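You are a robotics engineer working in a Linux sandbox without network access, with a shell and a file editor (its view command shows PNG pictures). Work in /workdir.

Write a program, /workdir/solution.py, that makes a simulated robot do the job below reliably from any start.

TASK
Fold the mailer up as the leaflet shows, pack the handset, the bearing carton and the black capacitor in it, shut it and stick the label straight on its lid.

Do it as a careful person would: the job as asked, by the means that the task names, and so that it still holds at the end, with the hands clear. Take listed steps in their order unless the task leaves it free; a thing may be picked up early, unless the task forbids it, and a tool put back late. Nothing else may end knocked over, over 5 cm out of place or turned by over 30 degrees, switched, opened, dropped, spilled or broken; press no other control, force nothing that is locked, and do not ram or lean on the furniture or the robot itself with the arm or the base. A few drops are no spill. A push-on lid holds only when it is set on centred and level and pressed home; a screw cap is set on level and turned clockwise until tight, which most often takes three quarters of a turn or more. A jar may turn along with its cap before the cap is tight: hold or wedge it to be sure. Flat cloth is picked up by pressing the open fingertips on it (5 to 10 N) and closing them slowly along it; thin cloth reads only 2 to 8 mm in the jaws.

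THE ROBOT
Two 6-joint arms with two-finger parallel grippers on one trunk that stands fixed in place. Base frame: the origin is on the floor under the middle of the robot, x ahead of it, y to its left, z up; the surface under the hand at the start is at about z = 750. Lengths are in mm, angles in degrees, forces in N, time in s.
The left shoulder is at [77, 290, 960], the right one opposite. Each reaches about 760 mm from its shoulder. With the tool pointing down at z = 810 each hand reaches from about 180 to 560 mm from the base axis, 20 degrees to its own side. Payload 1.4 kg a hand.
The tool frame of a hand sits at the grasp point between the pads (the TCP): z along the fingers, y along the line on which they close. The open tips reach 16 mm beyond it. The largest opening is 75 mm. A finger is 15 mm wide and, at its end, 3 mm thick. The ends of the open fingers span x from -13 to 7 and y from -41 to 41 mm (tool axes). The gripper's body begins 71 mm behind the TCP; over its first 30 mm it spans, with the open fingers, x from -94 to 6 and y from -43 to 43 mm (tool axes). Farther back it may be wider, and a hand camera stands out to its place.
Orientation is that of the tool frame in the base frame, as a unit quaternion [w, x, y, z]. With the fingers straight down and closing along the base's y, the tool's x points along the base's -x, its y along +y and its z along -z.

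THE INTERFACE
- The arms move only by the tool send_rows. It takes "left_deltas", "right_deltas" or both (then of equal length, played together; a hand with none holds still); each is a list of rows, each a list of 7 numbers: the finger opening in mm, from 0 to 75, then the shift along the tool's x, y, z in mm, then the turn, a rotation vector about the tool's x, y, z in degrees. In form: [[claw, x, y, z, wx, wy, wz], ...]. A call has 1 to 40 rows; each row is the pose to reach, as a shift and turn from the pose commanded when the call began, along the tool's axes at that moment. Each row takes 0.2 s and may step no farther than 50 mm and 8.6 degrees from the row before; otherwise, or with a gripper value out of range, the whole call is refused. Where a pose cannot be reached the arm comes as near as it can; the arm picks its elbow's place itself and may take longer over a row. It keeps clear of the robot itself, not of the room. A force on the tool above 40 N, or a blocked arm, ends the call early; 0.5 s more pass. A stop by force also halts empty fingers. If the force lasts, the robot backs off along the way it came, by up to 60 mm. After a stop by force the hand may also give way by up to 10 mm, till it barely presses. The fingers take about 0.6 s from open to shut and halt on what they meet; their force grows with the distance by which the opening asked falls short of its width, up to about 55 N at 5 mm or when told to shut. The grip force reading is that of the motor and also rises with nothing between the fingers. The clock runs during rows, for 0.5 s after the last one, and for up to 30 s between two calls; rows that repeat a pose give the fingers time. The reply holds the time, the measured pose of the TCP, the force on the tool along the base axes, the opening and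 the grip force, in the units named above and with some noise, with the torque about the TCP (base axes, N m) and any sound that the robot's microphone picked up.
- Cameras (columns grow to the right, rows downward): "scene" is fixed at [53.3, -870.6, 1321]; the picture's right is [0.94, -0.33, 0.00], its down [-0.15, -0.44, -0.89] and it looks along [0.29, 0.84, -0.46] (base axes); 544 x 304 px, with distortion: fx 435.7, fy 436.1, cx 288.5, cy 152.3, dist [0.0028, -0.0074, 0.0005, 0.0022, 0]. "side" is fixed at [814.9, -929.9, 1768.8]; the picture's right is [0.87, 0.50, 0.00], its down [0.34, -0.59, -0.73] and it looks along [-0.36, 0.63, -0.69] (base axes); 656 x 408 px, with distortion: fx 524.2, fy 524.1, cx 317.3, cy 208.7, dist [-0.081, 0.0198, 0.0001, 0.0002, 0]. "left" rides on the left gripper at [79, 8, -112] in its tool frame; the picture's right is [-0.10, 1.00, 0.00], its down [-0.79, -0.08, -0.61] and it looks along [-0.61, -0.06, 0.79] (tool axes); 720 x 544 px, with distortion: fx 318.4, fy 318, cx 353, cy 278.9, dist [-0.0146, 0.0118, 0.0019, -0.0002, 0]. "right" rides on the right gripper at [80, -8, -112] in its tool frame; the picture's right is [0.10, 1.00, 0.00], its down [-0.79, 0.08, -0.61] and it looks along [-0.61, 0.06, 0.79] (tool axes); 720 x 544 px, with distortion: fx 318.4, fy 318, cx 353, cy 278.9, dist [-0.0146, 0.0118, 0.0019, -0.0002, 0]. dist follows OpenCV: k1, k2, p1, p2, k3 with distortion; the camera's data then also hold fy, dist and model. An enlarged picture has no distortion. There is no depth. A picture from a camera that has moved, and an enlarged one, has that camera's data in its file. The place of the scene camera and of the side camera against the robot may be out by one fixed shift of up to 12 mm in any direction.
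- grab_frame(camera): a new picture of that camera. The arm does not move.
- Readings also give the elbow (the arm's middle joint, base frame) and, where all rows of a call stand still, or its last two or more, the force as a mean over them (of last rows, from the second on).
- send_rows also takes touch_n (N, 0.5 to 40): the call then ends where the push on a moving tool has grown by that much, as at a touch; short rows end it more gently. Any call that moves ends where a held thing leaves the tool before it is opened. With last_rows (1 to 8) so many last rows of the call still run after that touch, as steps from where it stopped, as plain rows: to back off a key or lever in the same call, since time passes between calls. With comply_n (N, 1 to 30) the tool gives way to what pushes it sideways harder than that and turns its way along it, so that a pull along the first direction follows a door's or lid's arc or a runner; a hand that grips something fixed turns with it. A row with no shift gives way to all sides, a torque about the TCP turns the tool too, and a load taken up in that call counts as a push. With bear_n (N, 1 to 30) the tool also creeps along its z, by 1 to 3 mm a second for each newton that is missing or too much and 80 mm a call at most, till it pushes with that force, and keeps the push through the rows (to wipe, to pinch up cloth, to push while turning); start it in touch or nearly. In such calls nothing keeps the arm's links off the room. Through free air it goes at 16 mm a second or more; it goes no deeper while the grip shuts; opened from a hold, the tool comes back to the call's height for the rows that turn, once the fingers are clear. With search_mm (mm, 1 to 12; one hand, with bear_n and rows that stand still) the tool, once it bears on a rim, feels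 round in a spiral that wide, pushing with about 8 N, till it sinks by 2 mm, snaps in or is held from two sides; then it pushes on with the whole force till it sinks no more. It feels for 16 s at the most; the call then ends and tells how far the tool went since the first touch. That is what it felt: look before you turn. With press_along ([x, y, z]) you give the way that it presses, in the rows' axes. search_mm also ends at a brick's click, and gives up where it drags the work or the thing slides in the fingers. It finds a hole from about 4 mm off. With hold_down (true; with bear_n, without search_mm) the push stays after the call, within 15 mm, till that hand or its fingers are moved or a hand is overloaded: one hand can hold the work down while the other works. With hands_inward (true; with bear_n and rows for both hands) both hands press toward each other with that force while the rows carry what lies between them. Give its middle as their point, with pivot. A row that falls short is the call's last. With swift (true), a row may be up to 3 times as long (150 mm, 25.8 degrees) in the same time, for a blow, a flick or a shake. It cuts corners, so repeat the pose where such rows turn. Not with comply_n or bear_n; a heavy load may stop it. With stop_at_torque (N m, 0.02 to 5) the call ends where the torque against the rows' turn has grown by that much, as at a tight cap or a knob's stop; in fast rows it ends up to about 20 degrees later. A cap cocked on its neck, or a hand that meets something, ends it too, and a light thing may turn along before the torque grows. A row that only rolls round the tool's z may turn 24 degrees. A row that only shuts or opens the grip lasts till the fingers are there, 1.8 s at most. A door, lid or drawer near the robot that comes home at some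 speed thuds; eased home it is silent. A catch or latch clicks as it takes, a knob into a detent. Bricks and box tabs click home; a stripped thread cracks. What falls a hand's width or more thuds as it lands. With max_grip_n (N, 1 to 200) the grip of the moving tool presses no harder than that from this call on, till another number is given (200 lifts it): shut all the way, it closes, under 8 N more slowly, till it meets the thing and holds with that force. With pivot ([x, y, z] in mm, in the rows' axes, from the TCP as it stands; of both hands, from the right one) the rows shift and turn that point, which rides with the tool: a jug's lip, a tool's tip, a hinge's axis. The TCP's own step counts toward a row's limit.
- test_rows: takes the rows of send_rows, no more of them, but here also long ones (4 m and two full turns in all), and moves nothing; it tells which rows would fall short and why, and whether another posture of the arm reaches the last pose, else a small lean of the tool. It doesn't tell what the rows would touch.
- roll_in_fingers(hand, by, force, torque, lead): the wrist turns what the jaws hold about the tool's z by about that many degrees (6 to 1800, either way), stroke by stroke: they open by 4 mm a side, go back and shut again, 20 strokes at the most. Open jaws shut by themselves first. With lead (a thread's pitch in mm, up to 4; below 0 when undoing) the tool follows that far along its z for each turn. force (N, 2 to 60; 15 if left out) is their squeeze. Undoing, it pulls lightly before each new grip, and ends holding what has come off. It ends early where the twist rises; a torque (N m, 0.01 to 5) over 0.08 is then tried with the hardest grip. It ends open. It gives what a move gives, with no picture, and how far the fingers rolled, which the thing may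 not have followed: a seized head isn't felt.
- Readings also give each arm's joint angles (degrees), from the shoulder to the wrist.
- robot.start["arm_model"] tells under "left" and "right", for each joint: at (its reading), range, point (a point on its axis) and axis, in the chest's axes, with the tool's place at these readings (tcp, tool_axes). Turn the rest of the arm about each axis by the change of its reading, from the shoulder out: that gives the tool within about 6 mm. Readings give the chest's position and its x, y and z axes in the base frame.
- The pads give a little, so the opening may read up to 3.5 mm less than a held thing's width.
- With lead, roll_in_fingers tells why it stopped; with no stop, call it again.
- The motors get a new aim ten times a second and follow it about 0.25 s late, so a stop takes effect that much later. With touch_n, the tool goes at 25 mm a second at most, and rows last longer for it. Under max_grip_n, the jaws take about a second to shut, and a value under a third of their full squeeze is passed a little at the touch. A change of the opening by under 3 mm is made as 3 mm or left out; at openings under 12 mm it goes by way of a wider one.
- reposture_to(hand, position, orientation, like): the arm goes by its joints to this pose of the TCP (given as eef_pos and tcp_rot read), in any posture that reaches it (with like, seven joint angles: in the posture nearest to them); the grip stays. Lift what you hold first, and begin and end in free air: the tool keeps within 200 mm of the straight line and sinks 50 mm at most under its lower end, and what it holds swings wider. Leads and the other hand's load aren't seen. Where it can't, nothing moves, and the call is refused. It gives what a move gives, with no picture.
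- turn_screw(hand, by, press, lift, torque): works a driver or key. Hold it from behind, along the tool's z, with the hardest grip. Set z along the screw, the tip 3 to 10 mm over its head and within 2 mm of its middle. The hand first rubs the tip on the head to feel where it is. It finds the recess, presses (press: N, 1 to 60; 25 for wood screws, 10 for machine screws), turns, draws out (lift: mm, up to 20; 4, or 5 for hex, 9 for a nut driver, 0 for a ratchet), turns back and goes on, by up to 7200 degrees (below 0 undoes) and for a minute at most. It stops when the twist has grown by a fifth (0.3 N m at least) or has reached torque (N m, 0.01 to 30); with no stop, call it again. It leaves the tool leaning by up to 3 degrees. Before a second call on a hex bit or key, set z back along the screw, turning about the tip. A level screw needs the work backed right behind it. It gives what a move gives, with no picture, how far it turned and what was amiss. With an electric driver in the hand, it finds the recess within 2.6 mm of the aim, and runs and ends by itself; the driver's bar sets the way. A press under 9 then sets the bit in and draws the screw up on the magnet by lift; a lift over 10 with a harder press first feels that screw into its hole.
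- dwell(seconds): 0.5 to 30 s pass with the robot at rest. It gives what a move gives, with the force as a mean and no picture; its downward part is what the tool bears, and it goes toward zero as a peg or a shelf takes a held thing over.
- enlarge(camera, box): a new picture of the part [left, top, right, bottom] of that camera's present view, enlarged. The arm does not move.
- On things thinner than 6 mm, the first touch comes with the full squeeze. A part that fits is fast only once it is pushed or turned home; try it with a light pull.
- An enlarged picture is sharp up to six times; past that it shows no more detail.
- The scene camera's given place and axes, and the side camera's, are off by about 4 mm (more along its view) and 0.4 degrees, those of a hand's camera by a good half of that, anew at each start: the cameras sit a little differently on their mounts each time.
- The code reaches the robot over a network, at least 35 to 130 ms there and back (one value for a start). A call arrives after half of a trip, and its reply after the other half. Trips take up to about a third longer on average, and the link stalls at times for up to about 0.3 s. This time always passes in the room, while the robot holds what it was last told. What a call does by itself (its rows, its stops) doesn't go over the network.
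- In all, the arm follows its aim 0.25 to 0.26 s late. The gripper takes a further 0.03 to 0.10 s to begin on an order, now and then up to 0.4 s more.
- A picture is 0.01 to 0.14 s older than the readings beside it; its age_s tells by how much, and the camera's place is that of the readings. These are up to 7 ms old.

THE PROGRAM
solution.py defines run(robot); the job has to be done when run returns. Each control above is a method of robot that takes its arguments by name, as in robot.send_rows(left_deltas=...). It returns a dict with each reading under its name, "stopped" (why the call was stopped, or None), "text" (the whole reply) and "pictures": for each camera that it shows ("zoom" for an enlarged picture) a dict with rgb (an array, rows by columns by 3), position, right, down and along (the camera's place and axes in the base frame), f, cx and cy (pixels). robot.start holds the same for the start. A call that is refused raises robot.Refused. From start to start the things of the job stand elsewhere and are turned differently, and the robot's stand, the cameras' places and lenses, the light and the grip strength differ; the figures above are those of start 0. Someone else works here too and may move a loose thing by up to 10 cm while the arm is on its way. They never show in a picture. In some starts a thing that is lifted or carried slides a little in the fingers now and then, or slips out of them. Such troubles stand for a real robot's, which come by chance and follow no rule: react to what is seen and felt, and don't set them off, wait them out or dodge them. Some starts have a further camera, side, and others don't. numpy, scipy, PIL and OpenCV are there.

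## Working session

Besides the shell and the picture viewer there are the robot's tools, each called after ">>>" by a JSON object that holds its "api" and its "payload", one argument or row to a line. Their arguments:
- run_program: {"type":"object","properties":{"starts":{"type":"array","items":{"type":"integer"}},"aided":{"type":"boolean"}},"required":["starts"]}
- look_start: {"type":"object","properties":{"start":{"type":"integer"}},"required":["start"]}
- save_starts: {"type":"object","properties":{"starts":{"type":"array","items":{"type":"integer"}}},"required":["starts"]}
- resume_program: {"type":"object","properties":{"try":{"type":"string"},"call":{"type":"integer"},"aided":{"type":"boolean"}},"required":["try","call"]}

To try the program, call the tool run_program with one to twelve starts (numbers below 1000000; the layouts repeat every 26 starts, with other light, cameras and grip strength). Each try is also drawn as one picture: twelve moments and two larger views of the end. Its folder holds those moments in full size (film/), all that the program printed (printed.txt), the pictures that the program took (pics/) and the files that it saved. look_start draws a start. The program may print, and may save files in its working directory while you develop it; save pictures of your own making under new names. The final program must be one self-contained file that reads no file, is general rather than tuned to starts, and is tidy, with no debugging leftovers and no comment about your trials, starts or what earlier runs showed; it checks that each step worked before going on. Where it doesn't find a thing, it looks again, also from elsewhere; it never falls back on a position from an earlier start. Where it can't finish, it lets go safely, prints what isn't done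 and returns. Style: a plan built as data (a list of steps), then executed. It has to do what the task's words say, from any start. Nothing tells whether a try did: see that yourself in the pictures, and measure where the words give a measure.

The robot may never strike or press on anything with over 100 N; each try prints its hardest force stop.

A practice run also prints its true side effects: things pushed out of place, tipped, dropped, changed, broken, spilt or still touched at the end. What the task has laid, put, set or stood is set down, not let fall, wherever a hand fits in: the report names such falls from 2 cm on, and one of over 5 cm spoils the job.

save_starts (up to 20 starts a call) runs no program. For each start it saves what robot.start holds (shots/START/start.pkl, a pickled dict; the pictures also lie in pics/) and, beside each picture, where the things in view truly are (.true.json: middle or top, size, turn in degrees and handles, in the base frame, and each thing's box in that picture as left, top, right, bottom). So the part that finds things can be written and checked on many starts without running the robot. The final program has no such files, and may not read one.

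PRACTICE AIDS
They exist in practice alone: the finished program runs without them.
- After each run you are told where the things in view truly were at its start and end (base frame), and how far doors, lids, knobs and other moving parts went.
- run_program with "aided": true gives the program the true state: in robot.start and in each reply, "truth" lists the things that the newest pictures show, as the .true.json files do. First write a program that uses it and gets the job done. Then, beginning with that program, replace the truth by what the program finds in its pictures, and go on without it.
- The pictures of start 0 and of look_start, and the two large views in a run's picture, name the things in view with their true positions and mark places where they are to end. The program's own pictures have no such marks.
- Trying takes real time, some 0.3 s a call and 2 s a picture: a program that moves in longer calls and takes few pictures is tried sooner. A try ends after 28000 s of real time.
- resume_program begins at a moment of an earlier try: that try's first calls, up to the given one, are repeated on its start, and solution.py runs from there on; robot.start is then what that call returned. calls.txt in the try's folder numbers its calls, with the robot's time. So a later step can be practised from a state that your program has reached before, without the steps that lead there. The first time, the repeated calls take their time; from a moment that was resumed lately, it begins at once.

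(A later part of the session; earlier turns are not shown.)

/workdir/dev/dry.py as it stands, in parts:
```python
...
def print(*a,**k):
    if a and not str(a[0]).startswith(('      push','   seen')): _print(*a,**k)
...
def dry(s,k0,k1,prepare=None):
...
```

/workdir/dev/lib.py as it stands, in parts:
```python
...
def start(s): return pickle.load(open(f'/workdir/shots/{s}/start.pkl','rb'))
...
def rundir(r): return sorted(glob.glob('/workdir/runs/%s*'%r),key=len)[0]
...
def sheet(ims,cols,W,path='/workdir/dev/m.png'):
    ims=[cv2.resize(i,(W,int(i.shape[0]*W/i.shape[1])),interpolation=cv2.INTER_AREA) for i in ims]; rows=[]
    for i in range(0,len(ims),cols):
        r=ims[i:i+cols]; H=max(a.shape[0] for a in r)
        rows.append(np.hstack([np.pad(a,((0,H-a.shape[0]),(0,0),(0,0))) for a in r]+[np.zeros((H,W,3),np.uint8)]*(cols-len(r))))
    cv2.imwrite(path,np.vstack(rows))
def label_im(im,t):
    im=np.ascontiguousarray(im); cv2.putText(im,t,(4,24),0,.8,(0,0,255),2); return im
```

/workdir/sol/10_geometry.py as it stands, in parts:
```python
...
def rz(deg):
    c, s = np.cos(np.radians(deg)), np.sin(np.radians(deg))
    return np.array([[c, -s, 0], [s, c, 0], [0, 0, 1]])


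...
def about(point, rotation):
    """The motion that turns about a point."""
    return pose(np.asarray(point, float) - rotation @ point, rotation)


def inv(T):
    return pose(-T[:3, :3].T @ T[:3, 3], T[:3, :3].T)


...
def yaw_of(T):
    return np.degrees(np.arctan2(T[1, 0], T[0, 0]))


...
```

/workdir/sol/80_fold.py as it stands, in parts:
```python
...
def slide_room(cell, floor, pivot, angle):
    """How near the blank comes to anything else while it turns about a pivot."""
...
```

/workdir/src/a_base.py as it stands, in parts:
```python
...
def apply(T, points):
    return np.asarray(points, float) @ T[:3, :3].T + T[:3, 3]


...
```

```bash
cd /workdir; sed -n 120,200p dev/dry.py; ls runs | grep -E "_start(12|38|116|220|246|324|350|376|402|428)$"; for r in $(ls runs | grep -E "_start(12|38|116|220|246|324|350|376|402|428)$"); do [ -f runs/$r/detail.txt ] && echo $r && sed -n '/== 3 /,/== 6 /p' runs/$r/detail.txt | cut -c1-170 | head -30; done
```

```text
    if VERBOSE:
        print('    ',hand[0],' | '.join('%s r%.0f m%.0f'%(describe(T),s.room(hand,a.readings_for(T),c,o,True),joint_margin(a.readings_for(T))) for T,c,o in zip(P,scenes,O)))
    SHOTS.append([(hand,T,c,o) for T,c,o in zip(P,scenes,O)])
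    return P
Cell.choose=choose
def draw(c,hand,T,cloud,opening,eye=(-500,-600,600),centre=None,W=500,f=1100):
    a=c.arms[hand]; centre=c.mailer.floor[:3,3]+(0,0,70) if centre is None else centre; z=-unit(eye); x=unit(np.cross(z,UP)); C=pose(centre+eye,np.array([x,np.cross(z,x),z]).T)
    v=View.__new__(View); v.camera=C; v.focal=np.array([f,f]); v.centre=np.array([W/2,W*.4]); v.lens=np.zeros(5); im=np.full((int(W*.8),W,3),255,np.uint8)
    for P,col in ((SHELF,(200,200,200)),(cloud,(40,110,190)),(spaced((c.edge,-500,762),(c.edge,500,762),4),(0,160,0))):
        for u in v.project(P): cv2.circle(im,(int(u[0]),int(u[1])),1,col,-1)
    for part in a.shape(opening).parts: cv2.polylines(im,[cv2.convexHull(v.project(apply(T,part)).astype(np.int32))],True,(0,0,0),1)
    cv2.polylines(im,[v.project(np.array([F[:3,3] for F in a.frames(a.readings_for(T))[:5]])).astype(np.int32)],False,(200,0,0),2)
    return im
VERBOSE=False
FLAT=[(st[0].__name__,*st) for S in PLAN for st in S.steps]
def dry(s,k0,k1,prepare=None):
    global RNG; RNG=np.random.default_rng([SEED,s,k0])
    t=time.time(); os.makedirs('/workdir/dev/st',exist_ok=True)
    if k0>3:
        f='/workdir/dev/st/'+str(SEED)+'s%d_%d.pkl'%(s,k0)
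        if not os.path.exists(f): print(s,'no state'); return
        c=Cell.__new__(Cell); st,clock=pickle.load(open(f,'rb')); restore(c,st); c.robot=Fake(start(s)); c.robot.clock=clock
        c.robot.T={h:a.command for h,a in c.arms.items()}; c.robot.w={h:a.width for h,a in c.arms.items()}
    else: c=fake_cell(s)
    if prepare: prepare(c)
    for k,(what,action,*args) in list(enumerate(FLAT))[k0:k1+1]:
        if VERBOSE: print('  ',k,what)
        try: action(c,*args)
        except Trouble as e:
            print(s,'FAILED',k,what,e,[f.name for f in traceback.extract_tb(e.__traceback__)][1:],c.mailer.floor[:2,3],round(c.mailer.yaw()),flush=True)
            for f in glob.glob('/workdir/dev/st/'+str(SEED)+'s%d_*.pkl'%s):
                if int(f[:-4].split('_')[-1])>k: os.remove(f)
            return c
        pickle.dump((state_of(c),c.robot.clock),open('/workdir/dev/st/'+str(SEED)+'s%d_%d.pkl'%(s,k+1),'wb'))
    print(s,'ok t%.0f cpu %.0f refusals %d'%(c.robot.clock,time.time()-t,c.robot.refusals),c.mailer.floor[:3,3],round(c.mailer.yaw()),flush=True); return c
if __name__=='__main__':
    L=[int(a) for a in sys.argv[3:]] or range(26); VERBOSE=len(L)<4
    for s in L: dry(s,int(sys.argv[1]),int(sys.argv[2]))
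076_start12
077_start12
080_start12
081_start12
082_start12
086_start116
106_start376
113_start402
115_start428
077_start12
== 3 clear_space  (call 77)
   [93 t88 gripped] M [458.9 -74.2 762.8] yaw -70.8 (true [458.9 -74.2 763. ] -71 tilt 0) 
   [93 ] l tip(m) [-208.4   87.3    3.4] miss [0.4 0.2 1.8] F [0.1 0.1 1.3] w 35.5
   MOVED 95 handset [482. 152. 771.] -> [481. 153. 800.] yaw 61.0 tilt 0
   MOVED 97 handset [481. 153. 800.] -> [416. 242. 801.] yaw 90.0 tilt 0
   MOVED 107 handset [418. 241. 794.] -> [420. 240. 771.] yaw 90.0 tilt 0
   [108 t96 set down] M [458.9 -74.2 762.8] yaw -70.8 (true [458.9 -74.2 763. ] -71 tilt 0) 
   [108 ] l tip(m) [-312.3   59.3    3.8] miss [-2.2 -0.2 -1.6] F [ 0.  -0.7  2.4] w 35.5
   [129 t113 gripped] M [458.9 -74.2 762.8] yaw -70.8 (true [458.9 -74.2 763. ] -71 tilt 0) 
   [129 ] l tip(m) [-182.9 -120.7    4.8] miss [0.7 0.3 0.4] F [-0.1  0.   2.3] w 29.4
   MOVED 131 black capacitor [294.  61. 771.] -> [293.  62. 801.] yaw -171.0 tilt 0
   MOVED 133 black capacitor [293.  62. 801.] -> [519. 242. 805.] yaw 90.0 tilt 0
   MOVED 141 black capacitor [517. 242. 794.] -> [521. 241. 773.] yaw 90.0 tilt 0
   [142 t122 set down] M [458.9 -74.2 762.8] yaw -70.8 (true [458.9 -74.2 763. ] -71 tilt 0) 
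   [142 ] l tip(m) [-278.9  153.1    4.5] miss [-1.8  0.5 -2.3] F [-1.3  0.9  0.6] w 29.4
   [149 t127 real 76 cpu 3] M [458.9 -74.2 762.8] yaw -70.8 (true [458.9 -74.2 763. ] -71 tilt 0) 
== 4 slide_to_edge  (call 149)
   MOVED 166 mailer [468. -72. 763.] -> [ 353. -169.  763.] yaw -118.0 tilt 0
FAILED Trouble('a move is out of reach: right hand would fall short: row 9 (row 9: the arm would meet the other arm; short by 18.0 mm and 1.0 degrees; no clear posture re
   [182 ] l tip(m) [-56.2  30.2 145. ] miss [ 0.7 -0.5 -0.1] F [-1.4  4.2  0.2] w 0.0
   [182 ] r tip(m) [  96.7 -210.2  187.2] miss [-0.2  1.2  1.4] F [0.8 0.6 0.5] w 0.0
   [186 t156 fail] M [ 343.7 -169.6  762.8] yaw -28.3 (true [ 344.2 -171.6  763. ] -28 tilt 0) 
Trying to lift the lid off the board: a move is out of reach: right hand would fall short: row 9 (row 9: the arm would meet the other arm; short by 18.0 mm and 1.0 degree
   [202 t164 recovered] M [ 343.3 -169.6  762.7] yaw -28.3 (true [ 344.2 -171.6  763. ] -28 tilt 0) 
== 4 slide_to_edge  (call 202)
   MOVED 221 mailer [ 353. -169.  763.] -> [ 337. -181.  763.] yaw -108.0 tilt 0
   [268 t215 real 102 cpu 6] M [ 335.9 -179.5  762.8] yaw -11.7 (true [ 337.3 -180.7  763. ] -12 tilt 0) 
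== 5 tip_blank  (call 268)
   MOVED 281 mailer [ 346. -178.  764.] -> [ 342. -178.  788.] yaw -101.0 tilt 13
   [284 t226 real 16 cpu 3] M [ 333.3 -179.7  787. ] yaw -12.0 (true [ 333.3 -180.7  788. ] -11 tilt 13) front -0/-5
080_start12
== 3 clear_space  (call 68)
   [84 t80 gripped] M [458.7 -74.3 762.8] yaw -70.8 (true [458.7 -74.3 763. ] -71 tilt 0) 
   [84 ] l tip(m) [-213.3   85.     2.2] miss [ 2.  -0.4  3. ] F [-2.6  0.4  0.4] w 35.5
   MOVED 86 handset [481. 154. 771.] -> [481. 154. 801.] yaw 56.0 tilt 0
   MOVED 88 handset [481. 154. 801.] -> [390. 239. 802.] yaw 120.0 tilt 0
   MOVED 96 handset [392. 238. 798.] -> [392. 238. 771.] yaw 120.0 tilt 0
   [97 t88 set down] M [458.7 -74.3 762.8] yaw -70.8 (true [458.7 -74.3 763. ] -71 tilt 0) 
   [97 ] l tip(m) [-318.2   27.5    2.5] miss [-0.1 -0.2 -0.4] F [ 0.2 -0.5  1.2] w 35.5
   MOVED 109 black capacitor [294.  61. 771.] -> [337.  99. 771.] yaw -168.0 tilt 0
   MOVED 111 black capacitor [337.  99. 771.] -> [366. 124. 771.] yaw -169.0 tilt 0
FAILED Trouble('the black capacitor is not in the fingers') ['clear_space:2304', 'set_aside:2281', 'transfer:2247']
   [119 ] l tip(m) [-182.9 -118.4    5.6] miss [-1.5 -0.1 -0.4] F [-1.1  0.2 -0.1] w 0.0
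   [119 ] r tip(m) [ 264.9 -229.2  186. ] miss [ 0.5 -0.1  1.2] F [ 0.7 -0.5  0.1] w 74.9
   [123 t109 fail] M [458.7 -74.3 762.8] yaw -70.8 (true [458.7 -74.3 763. ] -71 tilt 0) 
Trying to clear the space: the black capacitor is not in the fingers
   [143 t121 recovered] M [458.5 -74.3 762.7] yaw -70.8 (true [458.7 -74.3 763. ] -71 tilt 0) 
== 3 clear_space  (call 143)
   VERDICT 144 left hand would fall short: row 14 (row 14: the arm would meet the other arm; short by 5.0 mm and 2.0 degrees; no clear posture reaches the last pose from 
   VERDICT 145 left hand would fall short: row 15 (row 15: the arm would meet the other arm; short by 5.0 mm and 2.0 degrees; no clear posture reaches the last pose from 
FAILED OutOfReach('left hand would fall short: row 15 (row 15: the arm would meet the other arm; short by 5.0 mm and 2.0 degrees; no clear posture reaches the last pose f
   [145 ] l tip(m) [-109.3   81.5  136.6] miss [ 0.9 -0.3 -1.7] F [-2.3 -0.9  0.2] w 14.1
   [145 ] r tip(m) [-37.6 -81.3 182.8] miss [-0.2  0.4 -0.7] F [ 0.  -1.5  0.2] w 74.9
   [149 t121 fail] M [458.5 -74.3 762.7] yaw -70.8 (true [458.7 -74.3 763. ] -71 tilt 0) 
Trying to clear the space: left hand would fall short: row 15 (row 15: the arm would meet the other arm; short by 5.0 mm and 2.0 degrees; no clear posture reaches the las
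   [165 t128 recovered] M [458.4 -75.  762.8] yaw -70.8 (true [458.7 -74.3 763. ] -71 tilt 0) 
Not done: clear the space; lift the lid off the board; fold the back wall up; fold the front wall up; fold the left ears in and roll the left wall over them; let the box 
   [174 t137 end] M [458.4 -75.  762.8] yaw -70.8 (true [458.7 -74.3 763. ] -71 tilt 0) 
   label-lid [ 180.8 -165.9   74. ] yaw -19 tilt 0
081_start12
== 3 clear_space  (call 74)
   [95 t90 gripped] M [459.  -74.2 762.8] yaw -70.7 (true [459.  -74.2 763. ] -71 tilt 0) 
   [95 ] l tip(m) [-213.6   85.6    3.8] miss [ 0.6 -1.4  1.3] F [-3.6 -0.1  0.9] w 35.5
   MOVED 97 handset [483. 155. 771.] -> [483. 154. 802.] yaw 61.0 tilt 0
   MOVED 99 handset [483. 154. 802.] -> [392. 238. 801.] yaw 120.0 tilt 0
   MOVED 107 handset [395. 238. 794.] -> [396. 238. 771.] yaw 120.0 tilt 1
   [108 t98 set down] M [459.  -74.2 762.8] yaw -70.7 (true [459.  -74.2 763. ] -71 tilt 0) 
   [108 ] l tip(m) [-316.7   30.6    5.1] miss [-3.5  0.1 -3. ] F [-0.2 -0.3  0.7] w 35.5
   [145 t126 gripped] M [459.  -74.2 762.8] yaw -70.7 (true [459.  -74.2 763. ] -71 tilt 0) 
   [145 ] l tip(m) [-182.3 -118.4    4.2] miss [-0.7 -0.   1. ] F [-1.1  0.4  1.5] w 29.8
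   MOVED 147 black capacitor [294.  61. 771.] -> [293.  62. 802.] yaw -171.0 tilt 0
   MOVED 149 black capacitor [293.  62. 802.] -> [493. 240. 806.] yaw 90.0 tilt 1
   MOVED 157 black capacitor [493. 238. 797.] -> [493. 239. 772.] yaw 90.0 tilt 0
   [158 t135 set down] M [459.  -74.2 762.8] yaw -70.7 (true [459.  -74.2 763. ] -71 tilt 0) 
   [158 ] l tip(m) [-283.9  126.2    3.5] miss [ 0.4 -0.4 -1.3] F [0.5 0.8 0.2] w 29.8
   [165 t140 real 96 cpu 9] M [459.  -74.2 762.8] yaw -70.7 (true [459.  -74.2 763. ] -71 tilt 0) 
== 4 slide_to_edge  (call 165)
   MOVED 184 mailer [468. -72. 763.] -> [ 350. -155.  763.] yaw -118.0 tilt 0
   MOVED 218 mailer [ 350. -155.  763.] -> [ 335. -164.  763.] yaw -107.0 tilt 0
   MOVED 252 mailer [ 334. -165.  763.] -> [ 346. -161.  763.] yaw -102.0 tilt 0
   [267 t234 real 212 cpu 12] M [ 335.8 -162.1  762.8] yaw -11.3 (true [ 337.4 -163.8  763. ] -11 tilt 0) 
== 5 clear_space  (call 267)
== 6 tip_blank  (call 267)
106_start376
== 3 clear_space  (call 67)
   [88 t92 gripped] M [459.1 -74.7 762.8] yaw -70.9 (true [459.1 -74.7 763. ] -71 tilt 0) 
   [88 ] l tip(m) [-209.6   89.9    4. ] miss [-0.4 -1.4  1.2] F [ 1.1 -0.5  1.3] w 35.7
   MOVED 90 handset [483. 155. 771.] -> [481. 155. 797.] yaw 60.0 tilt 1
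   MOVED 92 handset [481. 155. 797.] -> [340. 239. 802.] yaw 1.0 tilt 1
   MOVED 100 handset [341. 239. 793.] -> [343. 238. 771.] yaw 0.0 tilt 0
   [101 t102 set down] M [459.1 -74.7 762.8] yaw -70.9 (true [459.1 -74.7 763. ] -71 tilt 0) 
   [101 ] l tip(m) [-332.5  -14.4    4.5] miss [-1.6  0.2 -2.3] F [-1.2 -0.7  3.3] w 35.7
   [129 t125 gripped] M [459.1 -74.7 762.8] yaw -70.9 (true [459.1 -74.7 763. ] -71 tilt 0) 
   [129 ] l tip(m) [-182.6 -121.3    5.1] miss [ 1.4 -1.1  0.1] F [-0.7  0.3  1.2] w 29.6
   MOVED 131 black capacitor [293.  62. 771.] -> [293.  63. 800.] yaw -171.0 tilt 0
   MOVED 133 black capacitor [293.  63. 800.] -> [417. 250. 808.] yaw 90.0 tilt 0
   MOVED 137 black capacitor [417. 251. 805.] -> [415. 252. 792.] yaw 90.0 tilt 1
   MOVED 143 black capacitor [413. 253. 792.] -> [418. 252. 774.] yaw 90.0 tilt 0
   [144 t137 set down] M [459.1 -74.7 762.8] yaw -70.9 (true [459.1 -74.7 763. ] -71 tilt 0) 
   [144 ] l tip(m) [-321.5   60.7    6.4] miss [-1.2  1.  -4.3] F [-0.5  0.2  0.7] w 29.6
   [151 t143 real 94 cpu 3] M [459.1 -74.7 762.8] yaw -70.9 (true [459.1 -74.7 763. ] -71 tilt 0) 
== 4 slide_to_edge  (call 151)
   MOVED 171 mailer [468. -72. 763.] -> [ 329. -213.  763.] yaw -100.0 tilt 0
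   [217 t216 real 148 cpu 6] M [ 330.  -215.8  762.8] yaw -6.5 (true [ 330.4 -216.9  763. ] -6 tilt 0) 
== 5 clear_space  (call 217)
== 6 tip_blank  (call 217)
```

```bash
cd /workdir; cat > dev/e67.py <<'E'
__name__='x'
import os
exec(open('/workdir/dev/dry.py').read())
_pt=plan_turn
def plan_turn(c,pivot,angle):
    fl=c.mailer.floor; end=about(pivot,rz(angle))@fl
    s='    turn pivot %s angle %.0f room %.0f -> %s %.0f'%(apply(inv(fl),pivot)[:2],angle,slide_room(c,fl,pivot,angle),end[:2,3],yaw_of(end))
    try: r=_pt(c,pivot,angle)
    except Trouble as e: print(s,'NO',e); raise
    print(s,'ok',r[0]); return r
for seed in range(int(sys.argv[2]),int(sys.argv[3])):
    SEED=seed
    for s in map(int,sys.argv[1].split(',')):
        print('seed',seed); dry(s,3,5)
E
timeout 550 python3 dev/e67.py 12 1 9
```

```text
seed 1
    aside handset True [482. 153.] [380. 235.] 30
    aside black capacitor True [294.  61.] [485. 235.] 90
    turn pivot [87.  0.] angle 36 room 30 -> [ 420.4 -108.7] -35 ok right
    turn pivot [  -0. -198.] angle 24 room 35 -> [349.  -71.7] -12 ok left
12 ok t122 cpu 7 refusals 0 [349.7 -71.7 762.8] -12
seed 2
    aside handset True [482. 153.] [380. 235.] 30
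    aside black capacitor True [294.  61.] [485. 250.] 90
    turn pivot [ 87. -60.] angle 36 room 39 -> [404.5 -77.2] -35 ok right
    turn pivot [  -0. -198.] angle 19 room 32 -> [347.5 -51.8] -15 ok left
12 ok t124 cpu 8 refusals 0 [344.  -47.  762.8] -14
seed 3
    aside handset True [482. 153.] [410. 235.] 0
    aside black capacitor True [294.  61.] [515. 235.] 90
    turn pivot [185.   0.] angle 60 room 33 -> [ 346.9 -201.6] -11 ok left
12 ok t99 cpu 5 refusals 0 [ 344.7 -199.9  762.8] -10
seed 4
    aside handset True [482. 153.] [515. 235.] 90
    aside black capacitor True [294.  61.] [410. 250.] 90
    turn pivot [185.   0.] angle 66 room 19 -> [ 339.9 -233.3] -5 NO no edge of the blank can be pushed
    turn pivot [   0. -160.] angle 58 room 1 -> [347.9  27.9] -13 ok right
    aside bearing carton True [261. 174.] [290. 250.] 90
12 FAILED 5 clear_space there is no free place for the black capacitor ['clear_space', 'set_aside', 'set_aside'] [348.5  29.9] -13
seed 5
    aside handset True [482. 153.] [410. 250.] 0
    aside black capacitor True [294.  61.] [515. 235.] 90
    turn pivot [ 87. -60.] angle 36 room 40 -> [403.8 -76.6] -35 ok right
    turn pivot [   0. -160.] angle 25 room 39 -> [342.5 -52. ] -9 ok left
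12 ok t123 cpu 8 refusals 0 [344.3 -51.4 762.8] -8
seed 6
    aside handset True [482. 153.] [410. 235.] 0
    aside black capacitor True [294.  61.] [515. 220.] 90
    turn pivot [  87. -105.] angle 54 room 38 -> [344.6 -66.3] -17 ok right
12 ok t93 cpu 5 refusals 0 [347.6 -59.4 762.8] -17
seed 7
    aside handset True [482. 153.] [410. 250.] 0
    aside black capacitor True [294.  61.] [515. 235.] 90
    turn pivot [87. -0.] angle 36 room 25 -> [ 425.9 -114.2] -35 ok right
    turn pivot [   0. -198.] angle 24 room 35 -> [350.4 -76. ] -12 ok left
12 ok t124 cpu 6 refusals 0 [352.2 -79.6 762.8] -12
seed 8
    aside handset True [482. 153.] [380. 235.] 30
    aside black capacitor True [294.  61.] [485. 250.] 90
    turn pivot [  87. -105.] angle 54 room 40 -> [351.9 -67.3] -17 ok right
12 ok t94 cpu 4 refusals 0 [345.4 -68.3 762.8] -18
```

```bash
cd /workdir; ls runs/115_start423/pics | grep png | tr '\n' ' '
```

```text
000_left.png 000_right.png 000_scene.png 000_side.png 008_left.png 011_left.png 015_left.png 018_left.png 022_left.png 025_left.png 028_left.png 035_right.png 038_right.png 042_right.png 045_right.png 049_right.png 052_right.png 056_right.png 059_zoom.png 060_zoom.png 064_left.png 067_left.png 073_right.png 076_right.png 084_left.png 088_left.png 119_left.png 125_right.png 126_zoom.png 127_zoom.png 156_left.png 157_zoom.png 158_zoom.png 166_right.png 167_zoom.png 168_zoom.png 175_left.png 176_zoom.png 177_zoom.png 218_right.png 219_zoom.png 220_zoom.png 261_left.png 262_right.png 263_zoom.png 264_zoom.png 268_left.png 269_zoom.png 270_zoom.png 303_left.png 304_right.png 305_zoom.png 306_zoom.png 312_left.png 313_right.png 314_zoom.png 315_zoom.png 318_right.png 319_zoom.png 320_zoom.png 327_left.png 328_right.png 329_zoom.png 330_zoom.png 363_left.png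 364_right.png 365_zoom.png 366_zoom.png 394_left.png 395_right.png 396_zoom.png 397_zoom.png 410_left.png 411_right.png 412_zoom.png 413_zoom.png 423_left.png 424_right.png 425_zoom.png 426_zoom.png 433_left.png 434_right.png 435_zoom.png 436_zoom.png 526_left.png 527_right.png 528_zoom.png 529_zoom.png 530_left.png 531_right.png 532_zoom.png 533_zoom.png 537_right.png 538_zoom.png 539_zoom.png 546_left.png 547_right.png 548_zoom.png 549_zoom.png 561_left.png 562_right.png 563_zoom.png 564_zoom.png 645_left.png 646_right.png 647_zoom.png 648_zoom.png 649_left.png 650_right.png 651_zoom.png 652_zoom.png 655_right.png 656_zoom.png 657_zoom.png 665_left.png 666_right.png 667_zoom.png 668_zoom.png 748_left.png 749_right.png 750_zoom.png 751_zoom.png 752_left.png 753_right.png 754_zoom.png 755_zoom.png 758_right.png 759_zoom.png 760_zoom.png 767_left.png 768_right.png 769_zoom.png 770_zoom.png 807_left.png 808_right.png 809_zoom.png 810_zoom.png 811_left.png 812_right.png 813_zoom.png 814_zoom.png 817_right.png 818_zoom.png 819_zoom.png 829_left.png 830_right.png 831_zoom.png 832_zoom.png 844_left.png 845_right.png 846_zoom.png 847_zoom.png 931_left.png 932_right.png 933_zoom.png 934_zoom.png 935_left.png 936_right.png 937_zoom.png 938_zoom.png 
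```

View /workdir/runs/115_start423/film.png

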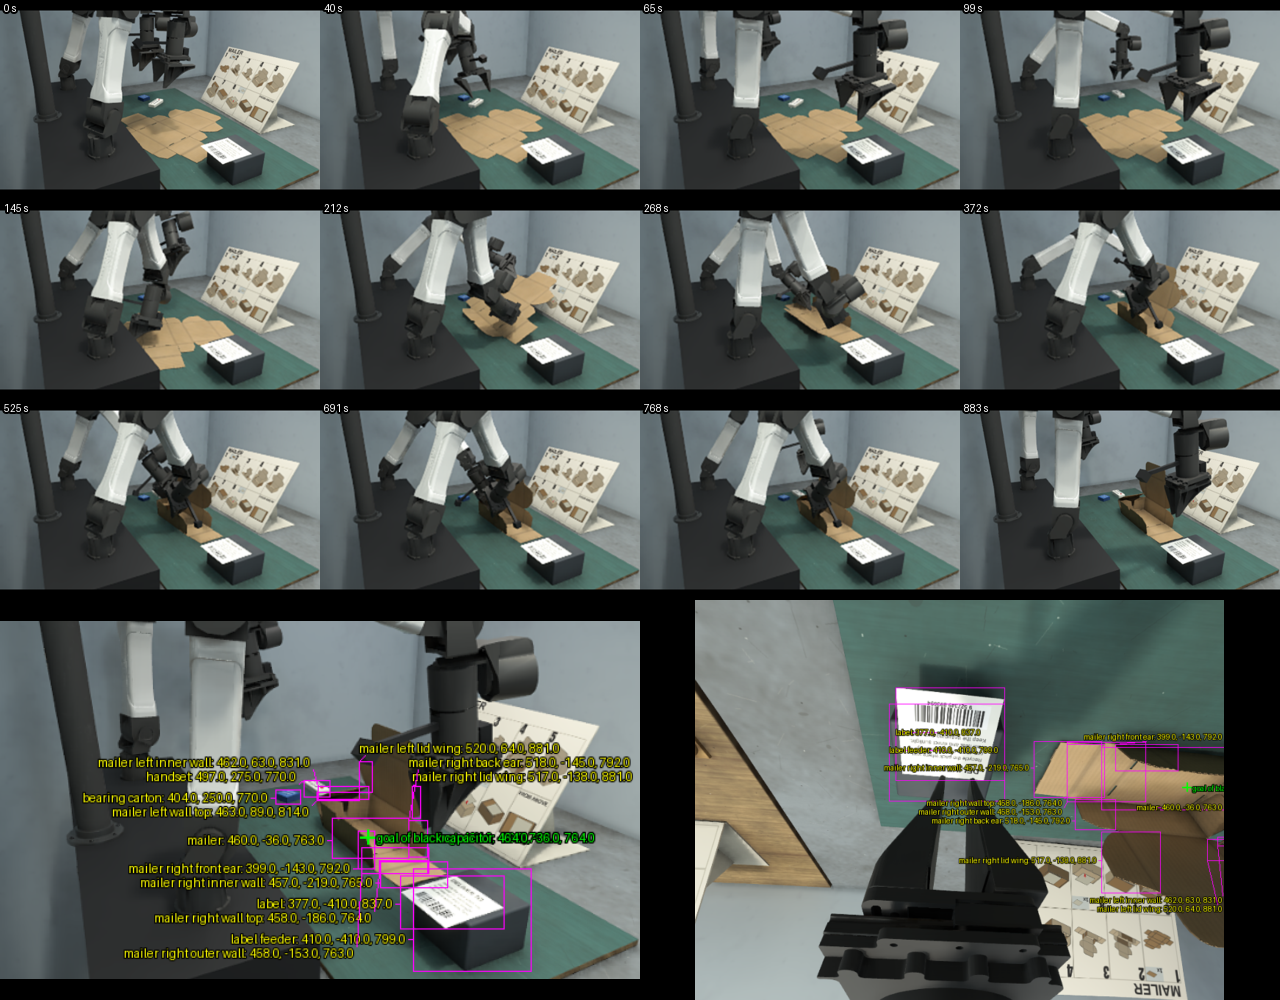

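```bash
cd /workdir; cat > dev/e68.py <<'E'
exec(open('/workdir/dev/lib.py').read())
d=rundir(sys.argv[1])
sheet([label_im(cv2.resize(cv2.imread(glob.glob(d+'/pics/%03d_*.png'%int(n))[0]),(720,544)),n) for n in sys.argv[4:]],int(sys.argv[2]),int(sys.argv[3]))
E
python3 dev/e68.py 115_start423 4 480 363 364 394 395 410 411 423 424 433 434 526 527 530 546 547 562
```

```text
(no output)
```

View /workdir/dev/m.png

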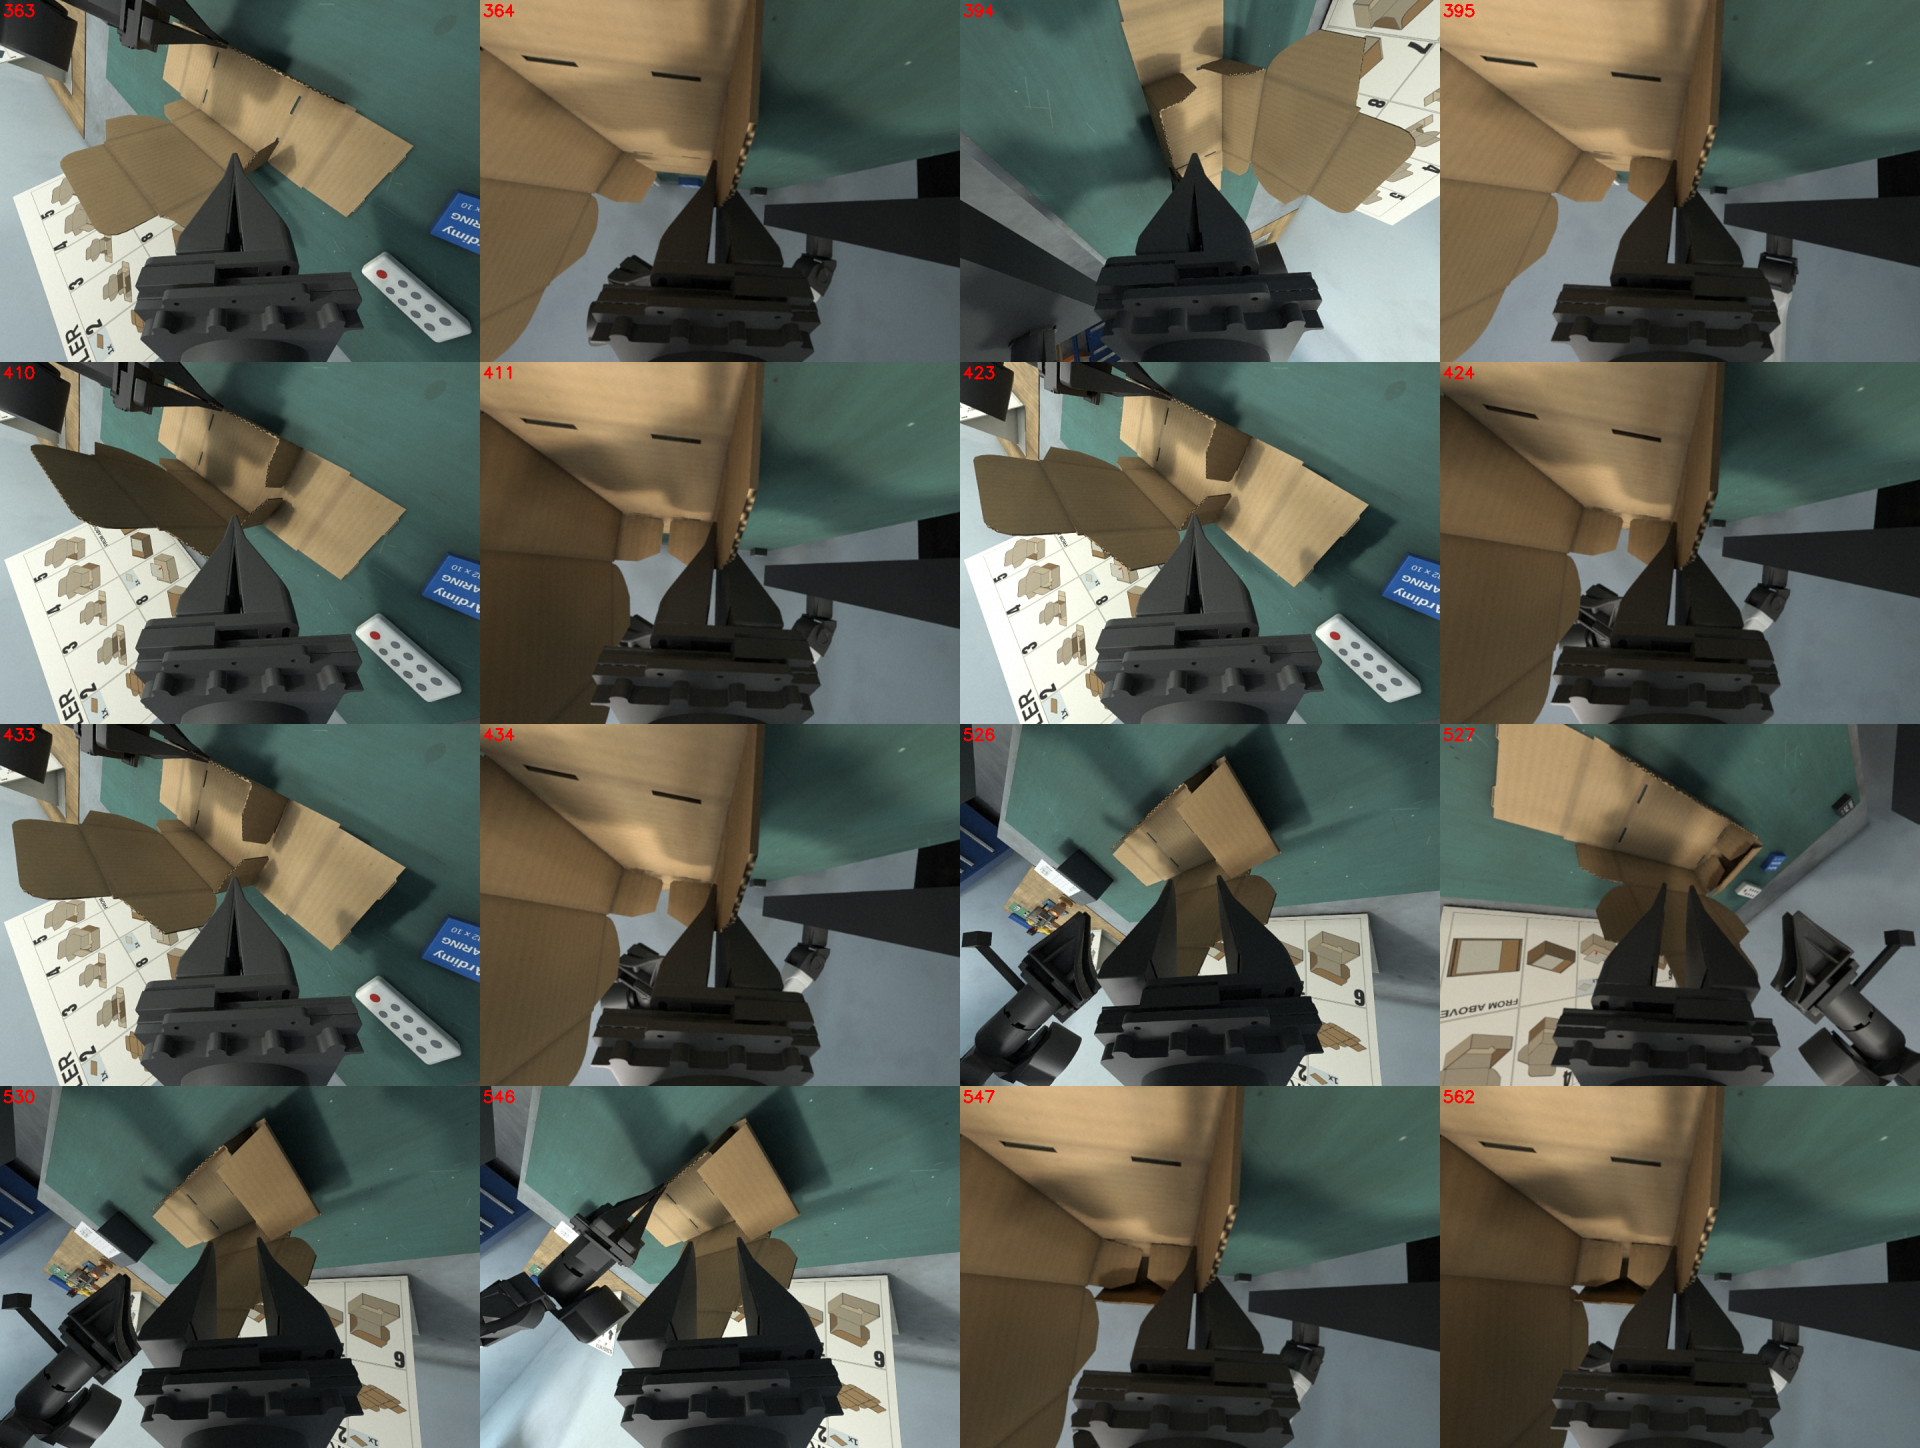

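```bash
cd /workdir; cat > dev/e69.py <<'E'
import sys,glob,os
d='runs/'+sys.argv[1]
P=[os.path.basename(f)[:-4] for f in sorted(glob.glob(d+'/pics/*.png'),key=lambda f:int(os.path.basename(f).split('_')[0])) if not os.path.basename(f).startswith('000')]
L=[l.split() for l in open(d+'/calls.txt')]; i=0; out=[]; t=0
for l in L:
    s=''
    if l[3] in('grab_frame','enlarge'): s=P[i]; i+=1
    if int(sys.argv[2])<=int(l[0])<=int(sys.argv[3]) and l[3]!='test_rows': out.append('%s %s(%.1f)'%(l[0],s or l[3][:4],float(l[1])-t))
    t=float(l[1])
print(' | '.join(out))
E
python3 dev/e69.py 115_start423 350 480; ls dev/probe*.py; cat dev/probe5.py | head -30
```

```text
351 send(1.0) | 352 dwel(4.6) | 354 send(2.6) | 356 send(1.5) | 357 394_left(0.1) | 358 395_right(0.2) | 359 396_zoom(0.1) | 360 397_zoom(0.1) | 363 send(5.1) | 365 send(1.6) | 367 send(3.2) | 369 send(3.0) | 371 send(2.0) | 372 410_left(0.1) | 373 411_right(0.1) | 374 412_zoom(0.1) | 375 413_zoom(0.1) | 378 send(1.5) | 380 send(1.2) | 382 send(0.8) | 384 send(0.8) | 385 423_left(0.0) | 386 424_right(0.1) | 387 425_zoom(0.2) | 388 426_zoom(0.1) | 390 send(0.8) | 392 send(0.8) | 394 send(0.8) | 395 433_left(0.0) | 396 434_right(0.2) | 397 435_zoom(0.1) | 398 436_zoom(0.1) | 401 send(2.2) | 403 send(1.6) | 405 send(1.5) | 407 send(1.8) | 409 send(3.8) | 411 send(1.0) | 413 send(1.7) | 415 send(1.4) | 417 send(1.4) | 419 send(1.0) | 421 send(0.9) | 423 send(1.0) | 425 send(1.6) | 427 send(2.8) | 429 send(6.6) | 431 send(1.6) | 433 send(1.6) | 435 send(1.4) | 437 send(2.6) | 439 send(7.6) | 441 send(2.0) | 443 send(2.0) | 445 send(1.3) | 447 send(2.6) | 449 send(6.0) | 451 send(1.6) | 453 send(1.6) | 455 send(1.4) | 457 send(2.6) | 459 send(8.5) | 461 send(0.8) | 463 send(2.2) | 465 send(1.8) | 467 send(1.4) | 469 send(0.8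) | 471 send(1.6) | 473 send(2.0) | 475 send(1.2) | 477 send(1.4) | 479 send(2.0)
dev/probe.py
dev/probe2.py
dev/probe3.py
dev/probe4.py
dev/probe5.py
exec(open('/workdir/dev/probe2.py').read().split('t=np.linspace(0,1,9)')[0])
C=[(5,(x,0,z)) for x in (-88,-66,-44,-22,0,40,80) for z in (10,-10,-35,-60,-85,-110,-135,-166,-200)]
C+=[(3,(0,0,z)) for z in (-37,0,30)]+[(2,(245*t,0,60*u)) for t in (0,.25,.5,.75,.9) for u in (0,1)]+[(1,(0,0,z)) for z in (100,200)]
def pts(F): return np.stack([F[:,l,:3,:3]@np.array(p,float)+F[:,l,:3,3] for l,p in C],1)
a,b=pts(FL).astype(np.float32),pts(FR).astype(np.float32)
d=np.linalg.norm(a[:,:,None]-b[:,None],axis=3); d=np.minimum(d,d.transpose(0,2,1))
th=d[Y==0].min(0); todo=np.flatnonzero((Y==1)&B)
for it in range(14):
    ex=(d[todo]<th+3); i,j=np.unravel_index(ex.sum(0).argmax(),th.shape)
    print(C[i],C[j],round(float(th[i,j])),ex[:,i,j].sum(),len(todo)); todo=todo[~ex[:,i,j]]
```

```bash
cd /workdir; cat > dev/peek.py <<'E'
def run(robot):
    print(robot.start['text'][:1500])
    T={}
    for f,k in ((robot.grab_frame,dict(camera='right')),(robot.enlarge,dict(camera='right',box=[170,170,400,344])),(robot.grab_frame,dict(camera='left')),(robot.enlarge,dict(camera='scene',box=[200,60,380,200])),(robot.grab_frame,dict(camera='side'))):
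        for t in f(**k).get('truth') or []: T.setdefault(t['name'],t)
    for n,t in T.items():
        if n.startswith('mailer') and 'right' not in n: print(n,t['centre'],t.get('yaw'),t.get('tilt'),t.get('now'))
E
cp dev/peek.py solution.py; sync
```

```text
(no output)
```

>>> {"api": "resume_program", "payload": {
  "try": "115_start423",
  "call": 429,
  "aided": true
}}

```text
start 423: the program crashed; ended at 425 s after 5 calls; force stops 0; side effects: post box is still touched; post box front is still touched; post box left side is still touched; post box left inner is still touched; picture: runs/117_start423/film.png
truly, at the start (base frame, mm): mailer middle [324.0, -119.0, 763.0], turned -74.0 degrees; handset middle [429.0, 160.0, 770.0], turned -55.0 degrees; mailer inside top [328.0, -118.0, 764.0], turned -74.0 degrees; bearing carton middle [404.0, 250.0, 770.0], turned -71.0 degrees; black capacitor middle [237.0, 290.0, 771.0], turned 93.0 degrees; label middle [377.0, -410.0, 837.0], turned -90.0 degrees; mailer left inner wall middle [274.0, 57.0, 763.0], turned to -0.0 degrees (shut 90.0, open 0.0); mailer front wall middle [241.0, -143.0, 763.0], turned to 0.0 degrees (shut 90.0, open 0.0); mailer left wall top middle [283.0, 26.0, 763.0], turned to -0.0 degrees (shut 90.0, open 0.0); mailer right outer wall middle [356.0, -231.0, 763.0], turned to 0.0 degrees (shut 90.0, open 0.0); mailer right front ear middle [272.0, -246.0, 763.0], turned to -0.0 degrees (shut 90.0, open 0.0); mailer left back ear middle [376.0, 9.0, 763.0], turned to 0.0 degrees (shut 90.0, open 0.0); mailer left outer wall middle [292.0, -6.0, 763.0], turned to 0.0 degrees (shut 90.0, open 0.0); mailer back wall middle [408.0, -95.0, 763.0], turned to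 -0.0 degrees (shut 90.0, open 0.0); mailer right wall top middle [366.0, -263.0, 763.0], turned to -0.0 degrees (shut 90.0, open 0.0); packing board middle [419.0, -90.0, 756.0], turned -90.0 degrees
truly, at the end (base frame, mm): mailer middle [447.0, -36.0, 763.0], turned -87.0 degrees; handset middle [497.0, 275.0, 770.0], turned -180.0 degrees; mailer inside top [451.0, -35.0, 764.0], turned -87.0 degrees; bearing carton middle [404.0, 250.0, 770.0], turned -71.0 degrees; black capacitor middle [237.0, 290.0, 771.0], turned 93.0 degrees; label middle [377.0, -410.0, 837.0], turned -90.0 degrees; mailer left outer wall middle [442.0, 50.0, 794.0], turned to 90.0 degrees (shut 90.0, open 0.0); mailer left inner wall middle [442.0, 46.0, 796.0], turned to 113.8 degrees (shut 90.0, open 0.0); mailer left front ear middle [409.0, 46.0, 794.0], turned to 89.6 degrees (shut 90.0, open 0.0); mailer front wall middle [389.0, -39.0, 794.0], turned to 86.1 degrees (shut 90.0, open 0.0); mailer left wall top middle [442.0, 48.0, 826.0], turned to 66.2 degrees (shut 90.0, open 0.0); mailer left back ear middle [477.0, 50.0, 795.0], turned to 89.9 degrees (shut 90.0, open 0.0); packing board middle [419.0, -90.0, 756.0], turned -90.0 degrees; mailer right front ear middle [395.0, -147.0, 792.0], turned to -0.7 degrees (shut 90.0, open 0.0); mailer right outer wall middle [454.0, -152.0, 763.0], turned to 0.7 degrees (shut 90.0, open 0.0); mailer back wall middle [507.0, -32.0, 794.0], turned to 82.3 degrees (shut 90.0, open 0.0)
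truly, parts that move: mailer left inner wall turns from 90 (shut) to 0 (open) degrees: -0 at the start, -0 to 114.4 on the way, 113.8 at the end; mailer front wall turns from 90 (shut) to 0 (open) degrees: 0 at the start, -5.1 to 143.5 on the way, 86.1 at the end; mailer left wall top turns from 90 (shut) to 0 (open) degrees: -0 at the start, -0 to 72.4 on the way, 66.2 at the end; mailer right outer wall turns from 90 (shut) to 0 (open) degrees: 0 at the start, 0 to 3.1 on the way, 0.7 at the end; mailer right front ear turns from 90 (shut) to 0 (open) degrees: -0 at the start, -1.3 to 3.6 on the way, -0.7 at the end; mailer left back ear turns from 90 (shut) to 0 (open) degrees: 0 at the start, -13.9 to 134.3 on the way, 89.9 at the end; mailer left outer wall turns from 90 (shut) to 0 (open) degrees: 0 at the start, 0 to 90.4 on the way, 90 at the end; mailer back wall turns from 90 (shut) to 0 (open) degrees: -0 at the start, -0 to 132.4 on the way, 82.3 at the end
clock: 424.7
left_eef_pos: [427.4, 41.6, 781.3]
left_tcp_rot: [0.315, -0.04, 0.948, -0.012]
left_ft_force: [0.5, -1.3, 11.5]
left_mean force: [-0.62, -1.27, 11.01]
left_ft_torque: [0.09, -0.01, 0.0]
left_gripper_width: 6.2
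left_grip_force: 7.6
left_joint angles: [40.1, 35.5, 0.0, 110.6, 4.2, 112.8, 38.8]
left_elbow: [192.0, 188.0, 1175.0]
right_eef_pos: [387.9, -73.2, 812.4]
right_tcp_rot: [-0.326, 0.687, -0.601, -0.245]
right_ft_force: [0.0, -0.9, 3.5]
right_mean force: [-0.07, -0.54, 4.21]
right_ft_torque: [-0.05, 0.08, -0.01]
right_gripper_width: 1.6
right_grip_force: 23.7
right_joint angles: [23.1, 24.2, 0.0, 124.9, 3.8, 48.6, -64.2]
right_elbow: [178.0, -250.0, 1200.9]
left joints allow a turn about the tool's z of: [40.0, -80.0]
chest position: [-0.1, -0.1, 960.0]
chest axes: [[1.0, 0.0, 0.0002], [0.0, 1.0, 0.0], [-0.0002, 0.0, 1.0]]
mailer [447.0, -36.0, 763.0] -87.0 0 None
Traceback (most recent call last):
  File "solution.py", line 7, in run
    if n.startswith('mailer') and 'right' not in n: print(n,t['centre'],t.get('yaw'),t.get('tilt'),t.get('now'))
                                                            ~^^^^^^^^^^
KeyError: 'centre'
```

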